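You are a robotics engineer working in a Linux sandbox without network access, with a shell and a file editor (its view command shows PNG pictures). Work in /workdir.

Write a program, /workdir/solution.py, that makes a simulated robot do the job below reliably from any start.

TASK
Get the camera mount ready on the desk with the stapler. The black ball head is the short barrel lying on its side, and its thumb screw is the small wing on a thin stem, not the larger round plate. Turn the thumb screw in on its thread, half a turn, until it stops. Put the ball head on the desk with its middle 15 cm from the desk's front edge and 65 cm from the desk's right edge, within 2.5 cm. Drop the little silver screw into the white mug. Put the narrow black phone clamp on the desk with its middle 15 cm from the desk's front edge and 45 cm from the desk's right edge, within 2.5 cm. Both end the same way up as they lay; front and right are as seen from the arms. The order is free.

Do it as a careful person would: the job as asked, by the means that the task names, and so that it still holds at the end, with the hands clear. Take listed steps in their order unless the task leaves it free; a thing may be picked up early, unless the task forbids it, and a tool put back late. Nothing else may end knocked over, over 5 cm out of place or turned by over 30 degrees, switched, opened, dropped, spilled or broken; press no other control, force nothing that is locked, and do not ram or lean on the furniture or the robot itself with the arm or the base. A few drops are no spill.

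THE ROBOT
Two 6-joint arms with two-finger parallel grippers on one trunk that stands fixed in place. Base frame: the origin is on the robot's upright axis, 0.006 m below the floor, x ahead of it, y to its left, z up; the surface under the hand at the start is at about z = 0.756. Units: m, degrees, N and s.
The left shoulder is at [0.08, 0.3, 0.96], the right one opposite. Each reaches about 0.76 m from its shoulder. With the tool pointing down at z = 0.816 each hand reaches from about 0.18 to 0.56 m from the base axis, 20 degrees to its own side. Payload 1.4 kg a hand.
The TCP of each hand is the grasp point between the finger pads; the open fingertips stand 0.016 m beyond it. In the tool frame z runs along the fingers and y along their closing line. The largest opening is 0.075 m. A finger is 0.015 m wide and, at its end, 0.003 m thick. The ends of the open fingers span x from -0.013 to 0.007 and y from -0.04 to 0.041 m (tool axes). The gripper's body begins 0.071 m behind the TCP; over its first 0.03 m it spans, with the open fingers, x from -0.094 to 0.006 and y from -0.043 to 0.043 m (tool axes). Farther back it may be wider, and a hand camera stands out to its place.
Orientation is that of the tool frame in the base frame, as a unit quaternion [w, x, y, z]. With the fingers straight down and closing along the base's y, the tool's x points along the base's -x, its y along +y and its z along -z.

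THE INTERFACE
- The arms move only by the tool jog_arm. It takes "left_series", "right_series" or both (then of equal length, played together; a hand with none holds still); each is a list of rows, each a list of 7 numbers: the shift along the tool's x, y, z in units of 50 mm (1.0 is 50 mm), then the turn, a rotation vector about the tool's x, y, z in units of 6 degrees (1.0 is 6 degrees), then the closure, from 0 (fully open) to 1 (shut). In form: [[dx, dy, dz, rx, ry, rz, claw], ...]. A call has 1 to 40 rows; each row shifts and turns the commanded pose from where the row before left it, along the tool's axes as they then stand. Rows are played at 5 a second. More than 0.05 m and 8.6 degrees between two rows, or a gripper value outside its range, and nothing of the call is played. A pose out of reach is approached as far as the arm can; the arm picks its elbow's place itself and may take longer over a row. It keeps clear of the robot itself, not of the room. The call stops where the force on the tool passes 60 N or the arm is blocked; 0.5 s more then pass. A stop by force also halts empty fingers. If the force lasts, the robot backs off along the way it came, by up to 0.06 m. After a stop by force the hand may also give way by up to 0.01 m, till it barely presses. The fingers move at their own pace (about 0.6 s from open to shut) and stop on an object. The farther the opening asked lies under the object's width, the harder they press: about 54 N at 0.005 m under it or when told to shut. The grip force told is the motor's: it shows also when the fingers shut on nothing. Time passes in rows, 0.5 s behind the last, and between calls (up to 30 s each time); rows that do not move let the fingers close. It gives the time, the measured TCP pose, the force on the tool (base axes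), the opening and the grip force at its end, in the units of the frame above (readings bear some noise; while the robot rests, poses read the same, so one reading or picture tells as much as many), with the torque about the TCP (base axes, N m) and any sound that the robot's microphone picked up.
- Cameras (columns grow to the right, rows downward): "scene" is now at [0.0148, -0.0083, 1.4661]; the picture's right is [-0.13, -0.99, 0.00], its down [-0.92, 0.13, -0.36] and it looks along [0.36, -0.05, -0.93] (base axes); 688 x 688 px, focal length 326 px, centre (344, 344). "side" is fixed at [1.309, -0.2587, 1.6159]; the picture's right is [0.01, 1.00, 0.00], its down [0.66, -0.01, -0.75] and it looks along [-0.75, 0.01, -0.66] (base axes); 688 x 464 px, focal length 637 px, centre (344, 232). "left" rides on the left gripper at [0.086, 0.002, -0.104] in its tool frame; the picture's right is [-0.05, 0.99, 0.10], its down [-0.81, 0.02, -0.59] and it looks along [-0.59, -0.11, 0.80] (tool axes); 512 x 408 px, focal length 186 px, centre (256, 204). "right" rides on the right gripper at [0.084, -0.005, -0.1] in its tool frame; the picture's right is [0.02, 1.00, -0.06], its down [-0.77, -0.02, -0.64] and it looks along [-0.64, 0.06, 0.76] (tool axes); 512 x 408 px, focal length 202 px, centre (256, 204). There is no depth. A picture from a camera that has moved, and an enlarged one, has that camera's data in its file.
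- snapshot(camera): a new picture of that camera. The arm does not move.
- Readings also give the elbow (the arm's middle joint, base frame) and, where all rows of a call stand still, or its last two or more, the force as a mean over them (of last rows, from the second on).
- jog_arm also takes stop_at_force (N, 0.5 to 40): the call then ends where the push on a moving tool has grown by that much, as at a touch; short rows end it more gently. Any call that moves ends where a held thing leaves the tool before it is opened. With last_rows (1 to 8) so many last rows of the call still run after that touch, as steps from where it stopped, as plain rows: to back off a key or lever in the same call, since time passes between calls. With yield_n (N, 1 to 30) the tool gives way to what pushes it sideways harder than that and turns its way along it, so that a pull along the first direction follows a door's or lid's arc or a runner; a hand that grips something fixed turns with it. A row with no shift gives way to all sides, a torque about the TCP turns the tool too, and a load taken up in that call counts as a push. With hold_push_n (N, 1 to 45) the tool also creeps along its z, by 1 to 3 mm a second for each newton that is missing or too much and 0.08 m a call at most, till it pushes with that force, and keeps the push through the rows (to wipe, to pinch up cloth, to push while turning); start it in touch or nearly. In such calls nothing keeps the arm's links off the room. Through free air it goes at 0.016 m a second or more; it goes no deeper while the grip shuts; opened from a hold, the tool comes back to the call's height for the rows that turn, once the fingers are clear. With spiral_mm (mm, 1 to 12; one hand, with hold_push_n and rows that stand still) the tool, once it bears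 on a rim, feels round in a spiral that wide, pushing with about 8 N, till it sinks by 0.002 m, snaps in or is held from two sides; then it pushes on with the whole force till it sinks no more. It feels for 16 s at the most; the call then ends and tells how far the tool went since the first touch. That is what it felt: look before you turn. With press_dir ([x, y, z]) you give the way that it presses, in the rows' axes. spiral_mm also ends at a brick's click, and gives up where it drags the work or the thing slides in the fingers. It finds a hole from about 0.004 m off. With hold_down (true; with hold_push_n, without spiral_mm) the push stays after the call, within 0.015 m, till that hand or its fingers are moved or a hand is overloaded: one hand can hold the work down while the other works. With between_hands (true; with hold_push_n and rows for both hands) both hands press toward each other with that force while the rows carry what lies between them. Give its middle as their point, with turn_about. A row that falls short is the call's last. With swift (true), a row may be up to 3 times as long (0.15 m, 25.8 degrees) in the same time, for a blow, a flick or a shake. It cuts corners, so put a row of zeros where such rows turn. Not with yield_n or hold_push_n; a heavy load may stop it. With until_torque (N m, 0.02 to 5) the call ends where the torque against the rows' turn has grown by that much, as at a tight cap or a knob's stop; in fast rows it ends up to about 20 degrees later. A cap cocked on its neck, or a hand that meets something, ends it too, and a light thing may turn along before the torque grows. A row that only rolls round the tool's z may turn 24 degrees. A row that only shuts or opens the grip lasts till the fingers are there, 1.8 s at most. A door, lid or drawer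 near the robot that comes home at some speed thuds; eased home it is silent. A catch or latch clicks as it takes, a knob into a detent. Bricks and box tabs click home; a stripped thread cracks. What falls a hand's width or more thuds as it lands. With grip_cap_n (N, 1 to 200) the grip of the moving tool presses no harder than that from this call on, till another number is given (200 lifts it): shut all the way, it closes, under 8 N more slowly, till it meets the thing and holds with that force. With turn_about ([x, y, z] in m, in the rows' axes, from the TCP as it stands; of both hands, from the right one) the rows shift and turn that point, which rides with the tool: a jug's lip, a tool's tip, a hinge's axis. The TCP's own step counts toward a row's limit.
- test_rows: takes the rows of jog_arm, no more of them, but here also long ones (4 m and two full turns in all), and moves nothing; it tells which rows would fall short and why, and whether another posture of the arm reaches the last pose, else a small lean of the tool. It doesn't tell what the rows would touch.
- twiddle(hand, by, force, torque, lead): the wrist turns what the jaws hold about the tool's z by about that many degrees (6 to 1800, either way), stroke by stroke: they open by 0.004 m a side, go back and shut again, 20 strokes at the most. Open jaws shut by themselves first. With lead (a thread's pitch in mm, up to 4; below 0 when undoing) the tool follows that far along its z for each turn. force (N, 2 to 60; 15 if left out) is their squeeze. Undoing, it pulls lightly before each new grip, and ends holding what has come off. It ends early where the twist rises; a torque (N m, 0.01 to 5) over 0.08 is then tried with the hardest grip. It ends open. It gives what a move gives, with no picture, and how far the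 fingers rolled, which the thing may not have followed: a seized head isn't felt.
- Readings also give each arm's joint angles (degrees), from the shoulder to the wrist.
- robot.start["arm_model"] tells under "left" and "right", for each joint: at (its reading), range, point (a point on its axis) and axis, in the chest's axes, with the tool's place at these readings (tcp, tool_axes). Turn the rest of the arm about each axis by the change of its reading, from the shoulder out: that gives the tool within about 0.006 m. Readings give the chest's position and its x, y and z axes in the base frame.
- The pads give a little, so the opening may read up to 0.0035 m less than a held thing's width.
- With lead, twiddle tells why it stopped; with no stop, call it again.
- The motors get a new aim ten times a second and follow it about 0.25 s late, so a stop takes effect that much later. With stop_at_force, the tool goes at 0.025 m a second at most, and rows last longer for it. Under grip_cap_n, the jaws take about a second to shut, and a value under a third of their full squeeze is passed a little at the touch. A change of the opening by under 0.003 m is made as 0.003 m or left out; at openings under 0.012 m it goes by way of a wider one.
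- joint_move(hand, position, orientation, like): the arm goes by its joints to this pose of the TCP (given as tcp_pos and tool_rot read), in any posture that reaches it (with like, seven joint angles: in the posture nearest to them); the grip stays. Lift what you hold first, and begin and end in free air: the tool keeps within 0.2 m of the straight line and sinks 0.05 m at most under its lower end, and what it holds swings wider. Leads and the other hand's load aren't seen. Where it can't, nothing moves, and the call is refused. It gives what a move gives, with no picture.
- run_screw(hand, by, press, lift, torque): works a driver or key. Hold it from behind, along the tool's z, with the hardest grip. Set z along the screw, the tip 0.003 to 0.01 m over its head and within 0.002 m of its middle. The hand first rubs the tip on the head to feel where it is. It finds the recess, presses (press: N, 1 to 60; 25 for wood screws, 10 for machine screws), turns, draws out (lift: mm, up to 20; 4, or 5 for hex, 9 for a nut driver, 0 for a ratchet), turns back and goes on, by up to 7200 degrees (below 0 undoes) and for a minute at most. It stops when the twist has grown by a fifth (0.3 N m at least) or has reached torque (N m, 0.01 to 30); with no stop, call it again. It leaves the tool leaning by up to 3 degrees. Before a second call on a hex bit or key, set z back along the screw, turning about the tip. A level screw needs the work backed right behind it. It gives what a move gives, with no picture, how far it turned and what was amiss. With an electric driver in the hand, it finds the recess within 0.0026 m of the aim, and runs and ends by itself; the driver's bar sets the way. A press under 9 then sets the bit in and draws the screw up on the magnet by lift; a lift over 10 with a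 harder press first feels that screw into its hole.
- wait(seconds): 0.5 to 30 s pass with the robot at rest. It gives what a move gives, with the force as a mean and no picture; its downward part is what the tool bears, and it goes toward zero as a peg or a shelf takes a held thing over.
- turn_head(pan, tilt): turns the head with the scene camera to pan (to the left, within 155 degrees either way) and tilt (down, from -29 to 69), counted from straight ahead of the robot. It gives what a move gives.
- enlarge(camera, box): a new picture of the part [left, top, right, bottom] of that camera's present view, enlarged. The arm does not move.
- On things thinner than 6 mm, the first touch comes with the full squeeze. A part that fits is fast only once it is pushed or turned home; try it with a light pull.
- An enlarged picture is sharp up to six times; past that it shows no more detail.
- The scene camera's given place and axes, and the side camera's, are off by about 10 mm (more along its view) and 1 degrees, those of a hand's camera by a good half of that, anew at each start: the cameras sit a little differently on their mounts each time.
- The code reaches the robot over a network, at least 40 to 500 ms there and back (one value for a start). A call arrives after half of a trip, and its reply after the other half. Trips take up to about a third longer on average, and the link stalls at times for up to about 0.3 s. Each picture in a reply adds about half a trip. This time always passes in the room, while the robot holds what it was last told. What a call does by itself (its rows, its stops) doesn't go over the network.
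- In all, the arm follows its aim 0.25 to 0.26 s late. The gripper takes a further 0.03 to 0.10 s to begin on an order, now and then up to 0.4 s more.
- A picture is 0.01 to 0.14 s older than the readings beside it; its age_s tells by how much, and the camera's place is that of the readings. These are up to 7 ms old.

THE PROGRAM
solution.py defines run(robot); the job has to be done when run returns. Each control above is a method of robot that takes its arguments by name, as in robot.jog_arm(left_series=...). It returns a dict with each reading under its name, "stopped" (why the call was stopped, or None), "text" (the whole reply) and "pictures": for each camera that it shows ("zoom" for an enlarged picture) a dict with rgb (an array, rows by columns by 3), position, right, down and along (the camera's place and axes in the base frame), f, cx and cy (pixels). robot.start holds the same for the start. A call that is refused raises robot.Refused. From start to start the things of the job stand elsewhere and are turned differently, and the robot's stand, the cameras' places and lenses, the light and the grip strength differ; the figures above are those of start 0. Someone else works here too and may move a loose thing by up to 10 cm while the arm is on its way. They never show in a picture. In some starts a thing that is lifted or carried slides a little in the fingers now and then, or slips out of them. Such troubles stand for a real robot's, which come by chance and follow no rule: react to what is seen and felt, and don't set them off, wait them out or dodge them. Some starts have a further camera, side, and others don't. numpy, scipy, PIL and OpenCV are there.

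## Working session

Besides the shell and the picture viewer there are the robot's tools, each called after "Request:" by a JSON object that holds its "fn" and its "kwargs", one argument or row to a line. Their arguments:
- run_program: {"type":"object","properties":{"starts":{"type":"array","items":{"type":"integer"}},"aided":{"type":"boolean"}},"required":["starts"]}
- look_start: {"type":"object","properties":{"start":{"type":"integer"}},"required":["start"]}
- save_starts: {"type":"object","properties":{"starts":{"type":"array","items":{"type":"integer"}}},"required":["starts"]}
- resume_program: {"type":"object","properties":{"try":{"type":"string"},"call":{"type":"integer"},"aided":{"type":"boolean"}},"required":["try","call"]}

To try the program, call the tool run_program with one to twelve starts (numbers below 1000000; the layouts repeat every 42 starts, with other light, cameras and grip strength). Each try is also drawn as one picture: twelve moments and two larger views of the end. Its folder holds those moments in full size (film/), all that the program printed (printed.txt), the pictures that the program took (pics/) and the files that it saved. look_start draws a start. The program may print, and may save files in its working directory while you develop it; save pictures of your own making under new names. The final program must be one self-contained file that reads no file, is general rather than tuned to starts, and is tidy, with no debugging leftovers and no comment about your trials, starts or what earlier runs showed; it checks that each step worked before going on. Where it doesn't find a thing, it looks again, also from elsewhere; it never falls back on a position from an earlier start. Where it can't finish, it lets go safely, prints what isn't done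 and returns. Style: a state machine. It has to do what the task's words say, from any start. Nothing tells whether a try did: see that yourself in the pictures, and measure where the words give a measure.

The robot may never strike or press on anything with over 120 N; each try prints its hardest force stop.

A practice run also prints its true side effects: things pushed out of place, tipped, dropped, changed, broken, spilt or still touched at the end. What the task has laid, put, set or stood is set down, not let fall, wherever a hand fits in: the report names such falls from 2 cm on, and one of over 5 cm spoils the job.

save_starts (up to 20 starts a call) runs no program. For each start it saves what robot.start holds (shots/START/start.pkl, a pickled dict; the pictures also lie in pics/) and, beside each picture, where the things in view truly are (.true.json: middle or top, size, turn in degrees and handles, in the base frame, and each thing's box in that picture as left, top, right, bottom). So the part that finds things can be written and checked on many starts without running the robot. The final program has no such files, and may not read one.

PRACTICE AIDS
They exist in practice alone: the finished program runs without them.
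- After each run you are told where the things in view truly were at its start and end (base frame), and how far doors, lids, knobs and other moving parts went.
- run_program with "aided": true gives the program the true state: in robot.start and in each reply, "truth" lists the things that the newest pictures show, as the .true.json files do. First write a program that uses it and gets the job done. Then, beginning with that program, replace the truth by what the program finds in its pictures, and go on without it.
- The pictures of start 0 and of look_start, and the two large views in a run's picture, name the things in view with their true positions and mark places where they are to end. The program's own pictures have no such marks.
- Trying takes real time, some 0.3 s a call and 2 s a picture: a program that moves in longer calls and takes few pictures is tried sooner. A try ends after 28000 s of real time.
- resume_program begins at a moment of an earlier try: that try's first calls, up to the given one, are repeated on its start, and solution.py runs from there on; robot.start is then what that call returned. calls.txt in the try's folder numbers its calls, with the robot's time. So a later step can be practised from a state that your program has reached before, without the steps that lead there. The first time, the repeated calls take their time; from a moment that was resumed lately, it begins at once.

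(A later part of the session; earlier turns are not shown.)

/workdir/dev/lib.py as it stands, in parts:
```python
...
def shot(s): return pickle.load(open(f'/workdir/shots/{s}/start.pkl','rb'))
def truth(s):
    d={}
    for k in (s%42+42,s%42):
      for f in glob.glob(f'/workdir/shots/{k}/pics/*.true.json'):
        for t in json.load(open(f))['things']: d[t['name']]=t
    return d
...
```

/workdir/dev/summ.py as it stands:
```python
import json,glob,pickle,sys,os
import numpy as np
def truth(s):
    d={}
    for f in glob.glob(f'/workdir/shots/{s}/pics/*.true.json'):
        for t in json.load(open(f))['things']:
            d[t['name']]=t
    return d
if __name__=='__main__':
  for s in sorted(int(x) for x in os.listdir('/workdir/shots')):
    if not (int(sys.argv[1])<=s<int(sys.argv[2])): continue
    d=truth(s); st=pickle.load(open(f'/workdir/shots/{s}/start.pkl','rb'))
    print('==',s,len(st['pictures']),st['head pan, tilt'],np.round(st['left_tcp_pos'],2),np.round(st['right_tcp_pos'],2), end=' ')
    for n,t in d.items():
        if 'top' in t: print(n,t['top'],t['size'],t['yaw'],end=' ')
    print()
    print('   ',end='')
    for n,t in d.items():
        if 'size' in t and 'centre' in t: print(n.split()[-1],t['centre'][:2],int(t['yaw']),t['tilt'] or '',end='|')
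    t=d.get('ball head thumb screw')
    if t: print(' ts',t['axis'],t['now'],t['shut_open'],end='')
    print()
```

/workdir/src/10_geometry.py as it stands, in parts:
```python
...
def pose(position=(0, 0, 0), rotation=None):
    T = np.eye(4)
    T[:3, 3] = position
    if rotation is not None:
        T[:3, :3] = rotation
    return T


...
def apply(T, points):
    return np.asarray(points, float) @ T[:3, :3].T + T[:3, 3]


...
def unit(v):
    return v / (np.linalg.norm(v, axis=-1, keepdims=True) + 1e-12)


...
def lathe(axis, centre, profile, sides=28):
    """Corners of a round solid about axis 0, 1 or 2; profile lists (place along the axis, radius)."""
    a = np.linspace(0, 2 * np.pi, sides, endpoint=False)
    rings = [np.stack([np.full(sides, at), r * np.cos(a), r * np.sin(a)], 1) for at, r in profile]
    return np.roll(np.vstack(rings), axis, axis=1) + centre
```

```bash
cd /workdir; python3 - <<'EOF'
import sys; sys.path.insert(0,'dev')
from summ import truth
for s in (0,42,2,44,3,45,12,54):
    d=truth(s); print(s,[d[n]['size'] for n in ('camera ball head','phone clamp','mug','furniture screw') if n in d])
import numpy as np
print(np.ptp([truth(s)['mug']['size'] for s in range(42)],axis=0),np.mean([truth(s)['mug']['size'] for s in range(42)],axis=0))
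d=truth(5)['mug']; print(d)
EOF
cat > src/20_shapes.py <<'EOF'
# --------------------------------------------------------------------------- shapes (lists of convex parts, m)

# The top of the robot's own shoulder plate, in the base frame.
SHOULDER_PLATE = box((-0.0814, 0.1641), (-0.44, 0.44), (0.848,))

# The hand, in the tool frame.
TIP = 0.016
FULL_OPENING = 0.075
FINGER = [np.vstack([box((-0.0064, 0.005), (0.0005, 0.003), (TIP,)),
                     box((-0.0074, 0.006), (0.0005, 0.003), (0.015,)),
                     box((-0.0274, 0.006), (0.0005, 0.0077), (-0.0116,))]),
          np.vstack([box((-0.0274, 0.006), (0.0005, 0.0077), (-0.0116,)),
                     box((-0.066, 0.006), (0.0035, 0.0261), (-0.056,))])]


def fingers(opening):
    return [(part + [0, opening / 2, 0]) * [1, side, 1] for side in (1, -1) for part in FINGER]


def hand_parts(opening):
    half = max(0.045, opening / 2 + 0.027)
    return fingers(opening) + [box((-0.094, 0.008), (-half, half), (-0.078, -0.054))]


def hand_spheres(opening, camera):
    """Spheres (x, y, z, radius) that cover the fingers, and others that cover the rest of the hand."""
    blade = []
    for z in (0.014, 0.008, 0.0, -0.01, -0.022, -0.036, -0.05):
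        back = np.interp(-z, (-0.016, 0.038, 0.057), (-0.007, -0.05, -0.094))
        r = np.interp(-z, (-0.016, 0.012, 0.056), (0.003, 0.0077, 0.026)) / 2
        for x in np.linspace(back + r, 0.006 - r, 2 + int((0.006 - back) / 0.02)):
            blade += [(x, side * (opening / 2 + r), z, r) for side in (1, -1)]
    half = max(0.03, opening / 2 + 0.015)
    body = [(x, y, -0.068, 0.015) for x in (-0.082, -0.057, -0.031, -0.006) for y in (-half, 0, half)]
    body += [(x, y, -0.09, 0.018) for x in (-0.08, -0.044, -0.008) for y in (-0.028, 0.028)]
    body += [(-0.047, 0, z, 0.037) for z in (-0.115, -0.145)]
    housing = camera[:3, 3] - 0.015 * camera[:3, 2]
    body += [(x, housing[1], housing[2] - 0.004, 0.011) for x in (0.0, 0.02, 0.04, 0.06)] + [(*housing, 0.019)]
    return np.array(blade), np.array(body)


# The ball head: x along the barrel toward the ball, y toward the thumb screw, origin in the barrel's middle.
BARREL_RADIUS = 0.0174
BALL = np.array([0.0233, 0.0, 0.0])
WING = np.array([0.0024, 0.030, 0.0])


def wing(angle=0.0):
    block = np.vstack([box((-0.0023, 0.0023), (-0.0034, 0.0034), (-0.0072, 0.0072)),
                       box((-0.0013, 0.0013), (-0.0044, 0.0044), (-0.0072, 0.0072)),
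                       box((-0.0013, 0.0013), (-0.0034, 0.0034), (-0.0082, 0.0082))])
    return apply(pose(WING, rot("y", -angle)), block)


BALL_HEAD_BODY = [
    lathe(0, 0, [(-0.0313, 0.0174), (-0.024, 0.0174), (0.0114, 0.0172), (0.0174, 0.0142)]),
    lathe(0, BALL, [(0.0122 * math.sin(a), 0.0122 * math.cos(a)) for a in np.radians(np.arange(-40, 81, 20))], 20),
    np.vstack([box((0.0174,), (-0.008, 0.008), (-0.011, 0.011)), box((0.0174,), (0,), (-0.0142, 0.0142)),
               box((0.031,), (-0.0045, 0.0045), (-0.0128, 0.0128))]),
    lathe(1, (WING[0], 0, 0), [(0.01, 0.0024), (0.027, 0.0024)], 12)]
BALL_HEAD_PLATE = [lathe(1, 0, [(0, 0.0039), (-0.03, 0.0039)], 12),
                   lathe(1, 0, [(-0.0249, 0.005), (-0.0305, 0.0173), (-0.0396, 0.0173)])]


def ball_head(plate_angle=0.0, wing_angle=0.0):
    swing = pose(BALL, rot("z", plate_angle))
    return BALL_HEAD_BODY + [apply(swing, part) for part in BALL_HEAD_PLATE] + [wing(wing_angle)]


# The phone clamp on its back: x along it, origin under its middle.
CLAMP_JAW = np.vstack([box((0.0245, 0.037), (-0.0168, 0.0168), (0.0, 0.008)),
                       box((0.0285, 0.0365), (-0.0167, 0.0167), (0.0253,))])
CLAMP = [box((-0.037, 0.037), (-0.0168, 0.0168), (0.0, 0.008)), CLAMP_JAW, CLAMP_JAW * [-1, 1, 1]]

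MUG_RADIUS, MUG_HEIGHT = 0.0385, 0.094
SCREW_RADIUS = 0.006


EOF
cat > src/40_kinematics.py <<'EOF'
# --------------------------------------------------------------------------- reach and clearance

DOWN = np.diag([-1.0, 1.0, -1.0])
Posture = namedtuple("Posture", "angles slack wrist knuckle elbow")


def wrist_rotation(swing, pitch, lean=0.0, roll=0.0):
    """Tool rotation: pitched forward from straight down in the arm's plane, leaned out of it, then rolled."""
    return rot("z", swing) @ rot("y", -pitch) @ rot("x", lean) @ DOWN @ rot("z", roll)


class Linkage:
    """Closed-form inverse kinematics of one arm, from the robot's own arm model."""

    def __init__(self, model, chest):
        point, at = np.array(model["point"]) + chest, np.array(model["at"])
        axes, tcp = np.array(model["tool_axes"]), np.array(model["tcp"]) + chest
        wrist = point[6] + axes[2] * ((point[5] - point[6]) @ axes[2])
        upper, fore = point[3] - point[1], point[4] - point[3]
        self.base = np.array([point[0, 0], point[0, 1], point[1, 2]])
        self.offset = np.linalg.norm(point[1] - self.base)
        self.upper, self.fore = np.linalg.norm(upper), np.linalg.norm(fore)
        self.neck = np.linalg.norm(wrist - point[4])
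        self.wrist_in_tool = axes @ (wrist - tcp)
        self.crook = at[3] - math.degrees(math.acos(unit(upper) @ unit(fore)))
        self.limits = np.array(model["range"])[[1, 3, 4, 5, 6]]

    def solve(self, poses):
        """Postures for tool poses; slack is the least room left to a limit, in mm of reach or in degrees."""
        x, y, z, p = (poses[:, :3, k] for k in range(4))
        wrist = p + poses[:, :3, :3] @ self.wrist_in_tool
        out = unit((wrist - self.base) * [1, 1, 0])
        pitch = np.arctan2(np.sum(z * out, 1), -z[:, 2])
        lean = np.arcsin(np.clip(np.sum(z * np.cross(UP, out), 1), -1, 1))
        sin, cos = np.sin(pitch)[:, None], np.cos(pitch)[:, None]
        unrolled = -cos * out - sin * UP
        roll = np.arctan2(-np.sum(y * unrolled, 1), np.sum(x * unrolled, 1))
        knuckle = wrist - self.neck * (sin * out - cos * UP)
        r, h = np.sum((knuckle - self.base) * out, 1) - self.offset, knuckle[:, 2] - self.base[2]
        span = np.hypot(r, h)
        bend = np.arccos(np.clip((span ** 2 - self.upper ** 2 - self.fore ** 2) / (2 * self.upper * self.fore), -1, 1))
        lift = np.arctan2(r, h) - np.arctan2(self.fore * np.sin(bend), self.upper + self.fore * np.cos(bend))
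        elbow = self.base + out * (self.offset + self.upper * np.sin(lift))[:, None]
        elbow[:, 2] += self.upper * np.cos(lift)
        angles = np.degrees(np.stack([np.arctan2(out[:, 1], out[:, 0]), pitch, lean, roll], 1))
        joints = np.degrees(np.stack([lift, bend, np.pi - pitch - lift - bend, np.pi / 2 + lean, roll], 1))
        joints += [0, self.crook, -self.crook, 0, 0]
        room = np.minimum(joints - self.limits[:, 0], self.limits[:, 1] - joints) - [0, 0, 0, 10, 0]
        slack = np.minimum.reduce([room.min(1), 1000 * (self.upper + self.fore - span), 115 - np.abs(angles[:, 0])])
        return Posture(angles, slack, wrist, knuckle, elbow)


class Block:
    """An upright obstacle: a rectangle with rounded corners, solid up to a height."""

    def __init__(self, centre, turn, half, top, radius=0.0):
        self.centre, self.axes = np.array(centre[:2], float), rot("z", turn)[:2, :2]
        self.half, self.top, self.radius = np.array(half, float), top, radius

    def beside(self, points):
        q = np.abs((points[..., :2] - self.centre) @ self.axes) - self.half
        a, b = q[..., 0], q[..., 1]
        return np.hypot(np.maximum(a, 0), np.maximum(b, 0)) + np.minimum(np.maximum(a, b), 0) - self.radius

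    def distance(self, points):
        a, b = self.beside(points), points[..., 2] - self.top
        return np.hypot(np.maximum(a, 0), np.maximum(b, 0)) + np.minimum(np.maximum(a, b), 0)


def carried(poses, spheres):
    """Spheres that ride with each of the poses, as an array (pose, sphere, x y z radius)."""
    centres = np.einsum("nij,kj->nki", poses[:, :3, :3], spheres[:, :3]) + poses[:, None, :3, 3]
    return np.concatenate([centres, np.broadcast_to(spheres[:, 3:], (len(poses), len(spheres), 1))], 2)


def room_around(spheres, blocks, floor=-1.0):
    """For each pose, the least distance of its spheres from the blocks and from a level floor."""
    free = spheres[..., 2] - floor
    for block in blocks:
        free = np.minimum(free, block.distance(spheres))
    return (free - spheres[..., 3]).min(1)


EOF
cat > dev/feas.py <<'EOF'
from lib import *
import itertools
st=shot(0); LK={h:Linkage(st['arm_model'][h],np.array(st['chest position'])) for h in('left','right')}
cam=pose((.083,0,-.101),np.array([[0,-.8,-.6],[1,0,0],[0,-.6,.8]]))
def world(s):
    d=truth(s); dk=d['front right desk']; z=dk['top'][2]; D=pose(dk['top'],rot('z',dk['yaw']+90))@pose((-.29,-.6,0)); yaw=dk['yaw']+90
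    fixed=[Block(apply(D,(.61+.2,.585,0)),yaw,(.21,.42),z+.2),Block((.04,0),0,(.125,.44),.85)]+[Block(apply(D,(.6,y,0)),yaw,(.02,.02),z+.055) for y in (.29,.91)]
    m=d['mug']; u=rot('z',m['yaw'])[:,0]; r=m['size'][1]/2; c=np.array(m['centre'])-u*(m['size'][0]/2-r)
    mug=[Block(c,0,(0,0),z+m['size'][2],r),Block(c+u*(r+.015),m['yaw'],(.015,0),z+m['size'][2]-.008,.007)]
    return d,z,fixed,mug
def cands(C):
    G=[];info=[]
    for (gx,gz,a0,op) in [(0,.003,0,.05),(.031,.012,0,.05),(-.031,.012,0,.05)]+[((gx,gy),.014,90,.03) for gx in(.032,-.032) for gy in (-.009,0,.009)]:
        g=(gx,0,gz) if np.isscalar(gx) else (*gx,gz)
        for fl,mis,th in itertools.product((0,180),(0,-12,12,-24,24),range(-30,56,4)):
            G.append(C@pose(g,wrist_rotation(a0+fl+mis,th))@pose((0,0,-TIP+.002))); info.append((a0,mis,th,op))
    return np.array(G),np.array(info)
for s in range(42):
    d,z,fixed,mug=world(s); t=d['phone clamp']; C=pose([*t['centre'][:2],z],rot('z',t['yaw']+90))@pose((.008,0,0))
    G,info=cands(C); o=f'{s:2d}'
    for h in LK:
        P=LK[h].solve(G); k=P.slack>0
        if not k.any(): continue
        bl,bo=hand_spheres(.045,cam); S1,S2=carried(G[k],bl),carried(G[k],bo)
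        r1=np.minimum(room_around(S1,fixed)+.005,room_around(S2,fixed,z)); r2=np.minimum(r1,np.minimum(room_around(S1,mug),room_around(S2,mug)))
        for r in (r1,r2):
            for mm in (0,24):
                m=np.minimum(r*1000,P.slack[k])-100*(abs(info[k][:,1])>mm); i=m.argmax(); o+=f' | {h[0]} {m[i]:5.1f} {info[k][i][:3].astype(int)}'
    if '|' not in o or min(float(x.split()[1]) for x in o.split('|')[-4:])<22: print(o)
EOF
cd dev; time python3 feas.py
```

```text
0 [[0.035, 0.063, 0.035], [0.034, 0.059, 0.027], [0.111, 0.075, 0.091], [0.013, 0.012, 0.012]]
42 [[0.035, 0.063, 0.035], [0.034, 0.059, 0.027], [0.111, 0.075, 0.091], [0.013, 0.012, 0.012]]
2 [[0.035, 0.063, 0.035], [0.034, 0.059, 0.027], [0.107, 0.072, 0.088], [0.014, 0.013, 0.013]]
44 [[0.035, 0.063, 0.035], [0.034, 0.059, 0.027], [0.107, 0.072, 0.088], [0.014, 0.013, 0.013]]
3 [[0.035, 0.063, 0.035], [0.034, 0.059, 0.027], [0.109, 0.073, 0.089], [0.013, 0.012, 0.012]]
45 [[0.035, 0.063, 0.035], [0.034, 0.059, 0.027], [0.109, 0.073, 0.089], [0.013, 0.012, 0.012]]
12 [[0.035, 0.063, 0.035], [0.034, 0.059, 0.027], [0.117, 0.079, 0.096], [0.013, 0.012, 0.012]]
54 [[0.035, 0.063, 0.035], [0.034, 0.059, 0.027], [0.117, 0.079, 0.096], [0.013, 0.012, 0.012]]
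[0.017 0.012 0.014] [0.11735714 0.07907143 0.0962619 ]
{'name': 'mug', 'centre': [0.771, -0.278, 0.803], 'size': [0.117, 0.079, 0.096], 'yaw': -164.0, 'tilt': 0, 'foot_top_z': [0.755, 0.851], 'handles': [[0.719, -0.293, 0.811]], 'box': [0, 262, 71, 310]}
 1
 4 | r  17.8 [90  0 42] | r  33.1 [90 24 38] | r   8.2 [ 0  0 46] | r  33.1 [90 24 38]
 5
 8
 9
10
11 | r   6.2 [90  0 46] | r   6.2 [90  0 46] | r   6.2 [90  0 46] | r   6.2 [90  0 46]
12 | r  12.2 [ 0  0 46] | r  15.0 [  0 -12  46] | r  12.2 [ 0  0 46] | r  15.0 [  0 -12  46]
13 | r  15.0 [ 0  0 46] | r  27.8 [90 24 42] | r  15.0 [ 0  0 46] | r  25.8 [  0 -12  42]
14 | r   8.1 [90  0 46] | r   8.1 [90  0 46] | r   8.1 [90  0 46] | r   8.1 [90  0 46]
20 | r   4.2 [ 0  0 50] | r  15.0 [  0 -24  46] | r   4.2 [ 0  0 50] | r  15.0 [  0 -24  46]
22 | r   6.2 [90  0 50] | r   6.2 [90  0 50] | r   6.2 [90  0 50] | r   6.2 [90  0 50]
23 | r  17.0 [90  0 46] | r  17.8 [90 24 42] | r  -4.8 [90  0 54] | r  17.8 [90 24 42]
27 | r   6.2 [90  0 50] | r   7.2 [ 90 -24  46] | r   6.2 [90  0 50] | r   6.2 [90  0 50]
30 | r  49.6 [ 0  0 30] | r  50.9 [ 0 12 30] | r  -5.6 [ 0  0 26] | r   9.4 [  0 -24  46]
32 | r  27.1 [90  0 42] | r  27.8 [ 90 -12  42] | r  -8.5 [90  0 46] | r   3.1 [90 24 50]
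34
38 | r  21.0 [90  0 42] | r  21.0 [90  0 42] | r  17.0 [90  0 46] | r  17.0 [90  0 46]
real	0m2.163s
user	0m2.267s
sys	0m0.058s
```

```bash
cd /workdir && ls -la . src dev runs && cat src/00_head.py src/10_geometry.py src/20_shapes.py
```

```text
.:
total 36
drwxr-xr-x  8 agent agent 4096 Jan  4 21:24 .
drwxr-xr-x 22 root  root  4096 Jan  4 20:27 ..
drwxr-xr-x  3 agent agent 4096 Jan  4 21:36 dev
drwxr-xr-x  2 agent agent 4096 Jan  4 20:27 pics
drwxr-xr-x 17 agent agent 4096 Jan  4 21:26 runs
drwxr-xr-x 62 agent agent 4096 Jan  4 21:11 shots
-rw-r--r--  1 agent agent 1478 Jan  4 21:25 solution.py
drwxr-xr-x  2 agent agent 4096 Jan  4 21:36 src
drwxr-xr-x  3 agent agent 4096 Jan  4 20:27 start0

dev:
total 64
drwxr-xr-x 3 agent agent 4096 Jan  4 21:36 .
drwxr-xr-x 8 agent agent 4096 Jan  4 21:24 ..
drwxr-xr-x 2 agent agent 4096 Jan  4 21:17 __pycache__
-rw-r--r-- 1 agent agent 1996 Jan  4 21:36 feas.py
-rw-r--r-- 1 agent agent  749 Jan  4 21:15 grid.py
-rw-r--r-- 1 agent agent 1667 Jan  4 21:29 joint.py
-rw-r--r-- 1 agent agent 1340 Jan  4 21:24 lib.py
-rw-r--r-- 1 agent agent  397 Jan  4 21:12 mont.py
-rw-r--r-- 1 agent agent  789 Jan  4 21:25 plate.py
-rw-r--r-- 1 agent agent  966 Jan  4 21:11 summ.py
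-rw-r--r-- 1 agent agent  536 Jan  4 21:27 t1.py
-rw-r--r-- 1 agent agent 1313 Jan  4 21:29 t2.py
-rw-r--r-- 1 agent agent 3499 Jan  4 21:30 t3.py
-rw-r--r-- 1 agent agent  832 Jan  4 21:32 t4.py
-rw-r--r-- 1 agent agent 1792 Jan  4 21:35 t5.py
-rw-r--r-- 1 agent agent 2335 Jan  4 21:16 xl.py

runs:
total 68
drwxr-xr-x 17 agent agent 4096 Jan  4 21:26 .
drwxr-xr-x  8 agent agent 4096 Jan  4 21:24 ..
drwxr-xr-x  3 agent agent 4096 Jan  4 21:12 004_start5
drwxr-xr-x  4 agent agent 4096 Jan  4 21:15 005_start0
drwxr-xr-x  4 agent agent 4096 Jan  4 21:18 006_start0
drwxr-xr-x  4 agent agent 4096 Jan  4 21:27 007_start0
drwxr-xr-x  4 agent agent 4096 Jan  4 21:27 007_start10
drwxr-xr-x  4 agent agent 4096 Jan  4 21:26 007_start11
drwxr-xr-x  4 agent agent 4096 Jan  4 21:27 007_start12
drwxr-xr-x  4 agent agent 4096 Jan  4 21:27 007_start18
drwxr-xr-x  4 agent agent 4096 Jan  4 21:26 007_start2
drwxr-xr-x  4 agent agent 4096 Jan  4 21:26 007_start3
drwxr-xr-x  4 agent agent 4096 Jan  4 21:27 007_start36
drwxr-xr-x  4 agent agent 4096 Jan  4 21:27 007_start4
drwxr-xr-x  4 agent agent 4096 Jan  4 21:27 007_start5
drwxr-xr-x  4 agent agent 4096 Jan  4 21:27 007_start6
drwxr-xr-x  4 agent agent 4096 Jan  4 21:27 007_start7

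src:
total 36
drwxr-xr-x 2 agent agent 4096 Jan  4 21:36 .
drwxr-xr-x 8 agent agent 4096 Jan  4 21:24 ..
-rw-r--r-- 1 agent agent  270 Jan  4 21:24 00_head.py
-rw-r--r-- 1 agent agent 2498 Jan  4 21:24 10_geometry.py
-rw-r--r-- 1 agent agent 3748 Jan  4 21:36 20_shapes.py
-rw-r--r-- 1 agent agent 6545 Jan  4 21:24 30_pictures.py
-rw-r--r-- 1 agent agent 4451 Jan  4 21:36 40_kinematics.py
"""Gets the camera mount ready: thumb screw turned in, ball head and phone clamp in their places, screw in the mug."""

import math
from collections import namedtuple

import cv2
import numpy as np
from scipy import ndimage
from scipy.spatial.transform import Rotation

# --------------------------------------------------------------------------- geometry

UP = np.array([0.0, 0.0, 1.0])


def rot(axis, degrees):
    """Rotation matrix about the x, y or z axis."""
    c, s = math.cos(math.radians(degrees)), math.sin(math.radians(degrees))
    return np.array({"x": [[1, 0, 0], [0, c, -s], [0, s, c]],
                     "y": [[c, 0, s], [0, 1, 0], [-s, 0, c]],
                     "z": [[c, -s, 0], [s, c, 0], [0, 0, 1]]}[axis], float)


def pose(position=(0, 0, 0), rotation=None):
    T = np.eye(4)
    T[:3, 3] = position
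    if rotation is not None:
        T[:3, :3] = rotation
    return T


def inverse(T):
    return pose(-T[:3, :3].T @ T[:3, 3], T[:3, :3].T)


def apply(T, points):
    return np.asarray(points, float) @ T[:3, :3].T + T[:3, 3]


def shifted(T, shift):
    return pose(T[:3, 3] + shift, T[:3, :3])


def nudge(six):
    """Pose from a shift and a rotation vector."""
    return pose(six[:3], cv2.Rodrigues(np.asarray(six[3:6], float))[0])


def unit(v):
    return v / (np.linalg.norm(v, axis=-1, keepdims=True) + 1e-12)


def wrap(degrees, period=360.0):
    return (degrees + period / 2) % period - period / 2


def heading(v):
    return math.degrees(math.atan2(v[1], v[0]))


def turn_between(A, B):
    """Rotation vector, in A's axes, that turns pose A into pose B."""
    return Rotation.from_matrix(A[:3, :3].T @ B[:3, :3]).as_rotvec()


def gap(A, B):
    """Distance (m) and angle (degrees) between two poses."""
    return np.linalg.norm(A[:3, 3] - B[:3, 3]), math.degrees(np.linalg.norm(turn_between(A, B)))


def line(A, B, step=0.02, turn=6.0):
    """Poses on the straight way from A (left out) to B."""
    distance, angle = gap(A, B)
    share = np.linspace(0, 1, 1 + max(1, math.ceil(distance / step), math.ceil(angle / turn)))[1:, None]
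    way = np.tile(np.eye(4), (len(share), 1, 1))
    way[:, :3, :3] = A[:3, :3] @ Rotation.from_rotvec(share * turn_between(A, B)).as_matrix()
    way[:, :3, 3] = A[:3, 3] + share * (B[:3, 3] - A[:3, 3])
    return way


def box(x, y, z):
    return np.array([[a, b, c] for a in x for b in y for c in z], float)


def lathe(axis, centre, profile, sides=28):
    """Corners of a round solid about axis 0, 1 or 2; profile lists (place along the axis, radius)."""
    a = np.linspace(0, 2 * np.pi, sides, endpoint=False)
    rings = [np.stack([np.full(sides, at), r * np.cos(a), r * np.sin(a)], 1) for at, r in profile]
    return np.roll(np.vstack(rings), axis, axis=1) + centre


# --------------------------------------------------------------------------- shapes (lists of convex parts, m)

# The top of the robot's own shoulder plate, in the base frame.
SHOULDER_PLATE = box((-0.0814, 0.1641), (-0.44, 0.44), (0.848,))

# The hand, in the tool frame.
TIP = 0.016
FULL_OPENING = 0.075
FINGER = [np.vstack([box((-0.0064, 0.005), (0.0005, 0.003), (TIP,)),
                     box((-0.0074, 0.006), (0.0005, 0.003), (0.015,)),
                     box((-0.0274, 0.006), (0.0005, 0.0077), (-0.0116,))]),
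          np.vstack([box((-0.0274, 0.006), (0.0005, 0.0077), (-0.0116,)),
                     box((-0.066, 0.006), (0.0035, 0.0261), (-0.056,))])]


def fingers(opening):
    return [(part + [0, opening / 2, 0]) * [1, side, 1] for side in (1, -1) for part in FINGER]


def hand_parts(opening):
    half = max(0.045, opening / 2 + 0.027)
    return fingers(opening) + [box((-0.094, 0.008), (-half, half), (-0.078, -0.054))]


def hand_spheres(opening, camera):
    """Spheres (x, y, z, radius) that cover the fingers, and others that cover the rest of the hand."""
    blade = []
    for z in (0.014, 0.008, 0.0, -0.01, -0.022, -0.036, -0.05):
        back = np.interp(-z, (-0.016, 0.038, 0.057), (-0.007, -0.05, -0.094))
        r = np.interp(-z, (-0.016, 0.012, 0.056), (0.003, 0.0077, 0.026)) / 2
        for x in np.linspace(back + r, 0.006 - r, 2 + int((0.006 - back) / 0.02)):
            blade += [(x, side * (opening / 2 + r), z, r) for side in (1, -1)]
    half = max(0.03, opening / 2 + 0.015)
    body = [(x, y, -0.068, 0.015) for x in (-0.082, -0.057, -0.031, -0.006) for y in (-half, 0, half)]
    body += [(x, y, -0.09, 0.018) for x in (-0.08, -0.044, -0.008) for y in (-0.028, 0.028)]
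    body += [(-0.047, 0, z, 0.037) for z in (-0.115, -0.145)]
    housing = camera[:3, 3] - 0.015 * camera[:3, 2]
    body += [(x, housing[1], housing[2] - 0.004, 0.011) for x in (0.0, 0.02, 0.04, 0.06)] + [(*housing, 0.019)]
    return np.array(blade), np.array(body)


# The ball head: x along the barrel toward the ball, y toward the thumb screw, origin in the barrel's middle.
BARREL_RADIUS = 0.0174
BALL = np.array([0.0233, 0.0, 0.0])
WING = np.array([0.0024, 0.030, 0.0])


def wing(angle=0.0):
    block = np.vstack([box((-0.0023, 0.0023), (-0.0034, 0.0034), (-0.0072, 0.0072)),
                       box((-0.0013, 0.0013), (-0.0044, 0.0044), (-0.0072, 0.0072)),
                       box((-0.0013, 0.0013), (-0.0034, 0.0034), (-0.0082, 0.0082))])
    return apply(pose(WING, rot("y", -angle)), block)


BALL_HEAD_BODY = [
    lathe(0, 0, [(-0.0313, 0.0174), (-0.024, 0.0174), (0.0114, 0.0172), (0.0174, 0.0142)]),
    lathe(0, BALL, [(0.0122 * math.sin(a), 0.0122 * math.cos(a)) for a in np.radians(np.arange(-40, 81, 20))], 20),
    np.vstack([box((0.0174,), (-0.008, 0.008), (-0.011, 0.011)), box((0.0174,), (0,), (-0.0142, 0.0142)),
               box((0.031,), (-0.0045, 0.0045), (-0.0128, 0.0128))]),
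    lathe(1, (WING[0], 0, 0), [(0.01, 0.0024), (0.027, 0.0024)], 12)]
BALL_HEAD_PLATE = [lathe(1, 0, [(0, 0.0039), (-0.03, 0.0039)], 12),
                   lathe(1, 0, [(-0.0249, 0.005), (-0.0305, 0.0173), (-0.0396, 0.0173)])]


def ball_head(plate_angle=0.0, wing_angle=0.0):
    swing = pose(BALL, rot("z", plate_angle))
    return BALL_HEAD_BODY + [apply(swing, part) for part in BALL_HEAD_PLATE] + [wing(wing_angle)]


# The phone clamp on its back: x along it, origin under its middle.
CLAMP_JAW = np.vstack([box((0.0245, 0.037), (-0.0168, 0.0168), (0.0, 0.008)),
                       box((0.0285, 0.0365), (-0.0167, 0.0167), (0.0253,))])
CLAMP = [box((-0.037, 0.037), (-0.0168, 0.0168), (0.0, 0.008)), CLAMP_JAW, CLAMP_JAW * [-1, 1, 1]]

MUG_RADIUS, MUG_HEIGHT = 0.0385, 0.094
SCREW_RADIUS = 0.006
```

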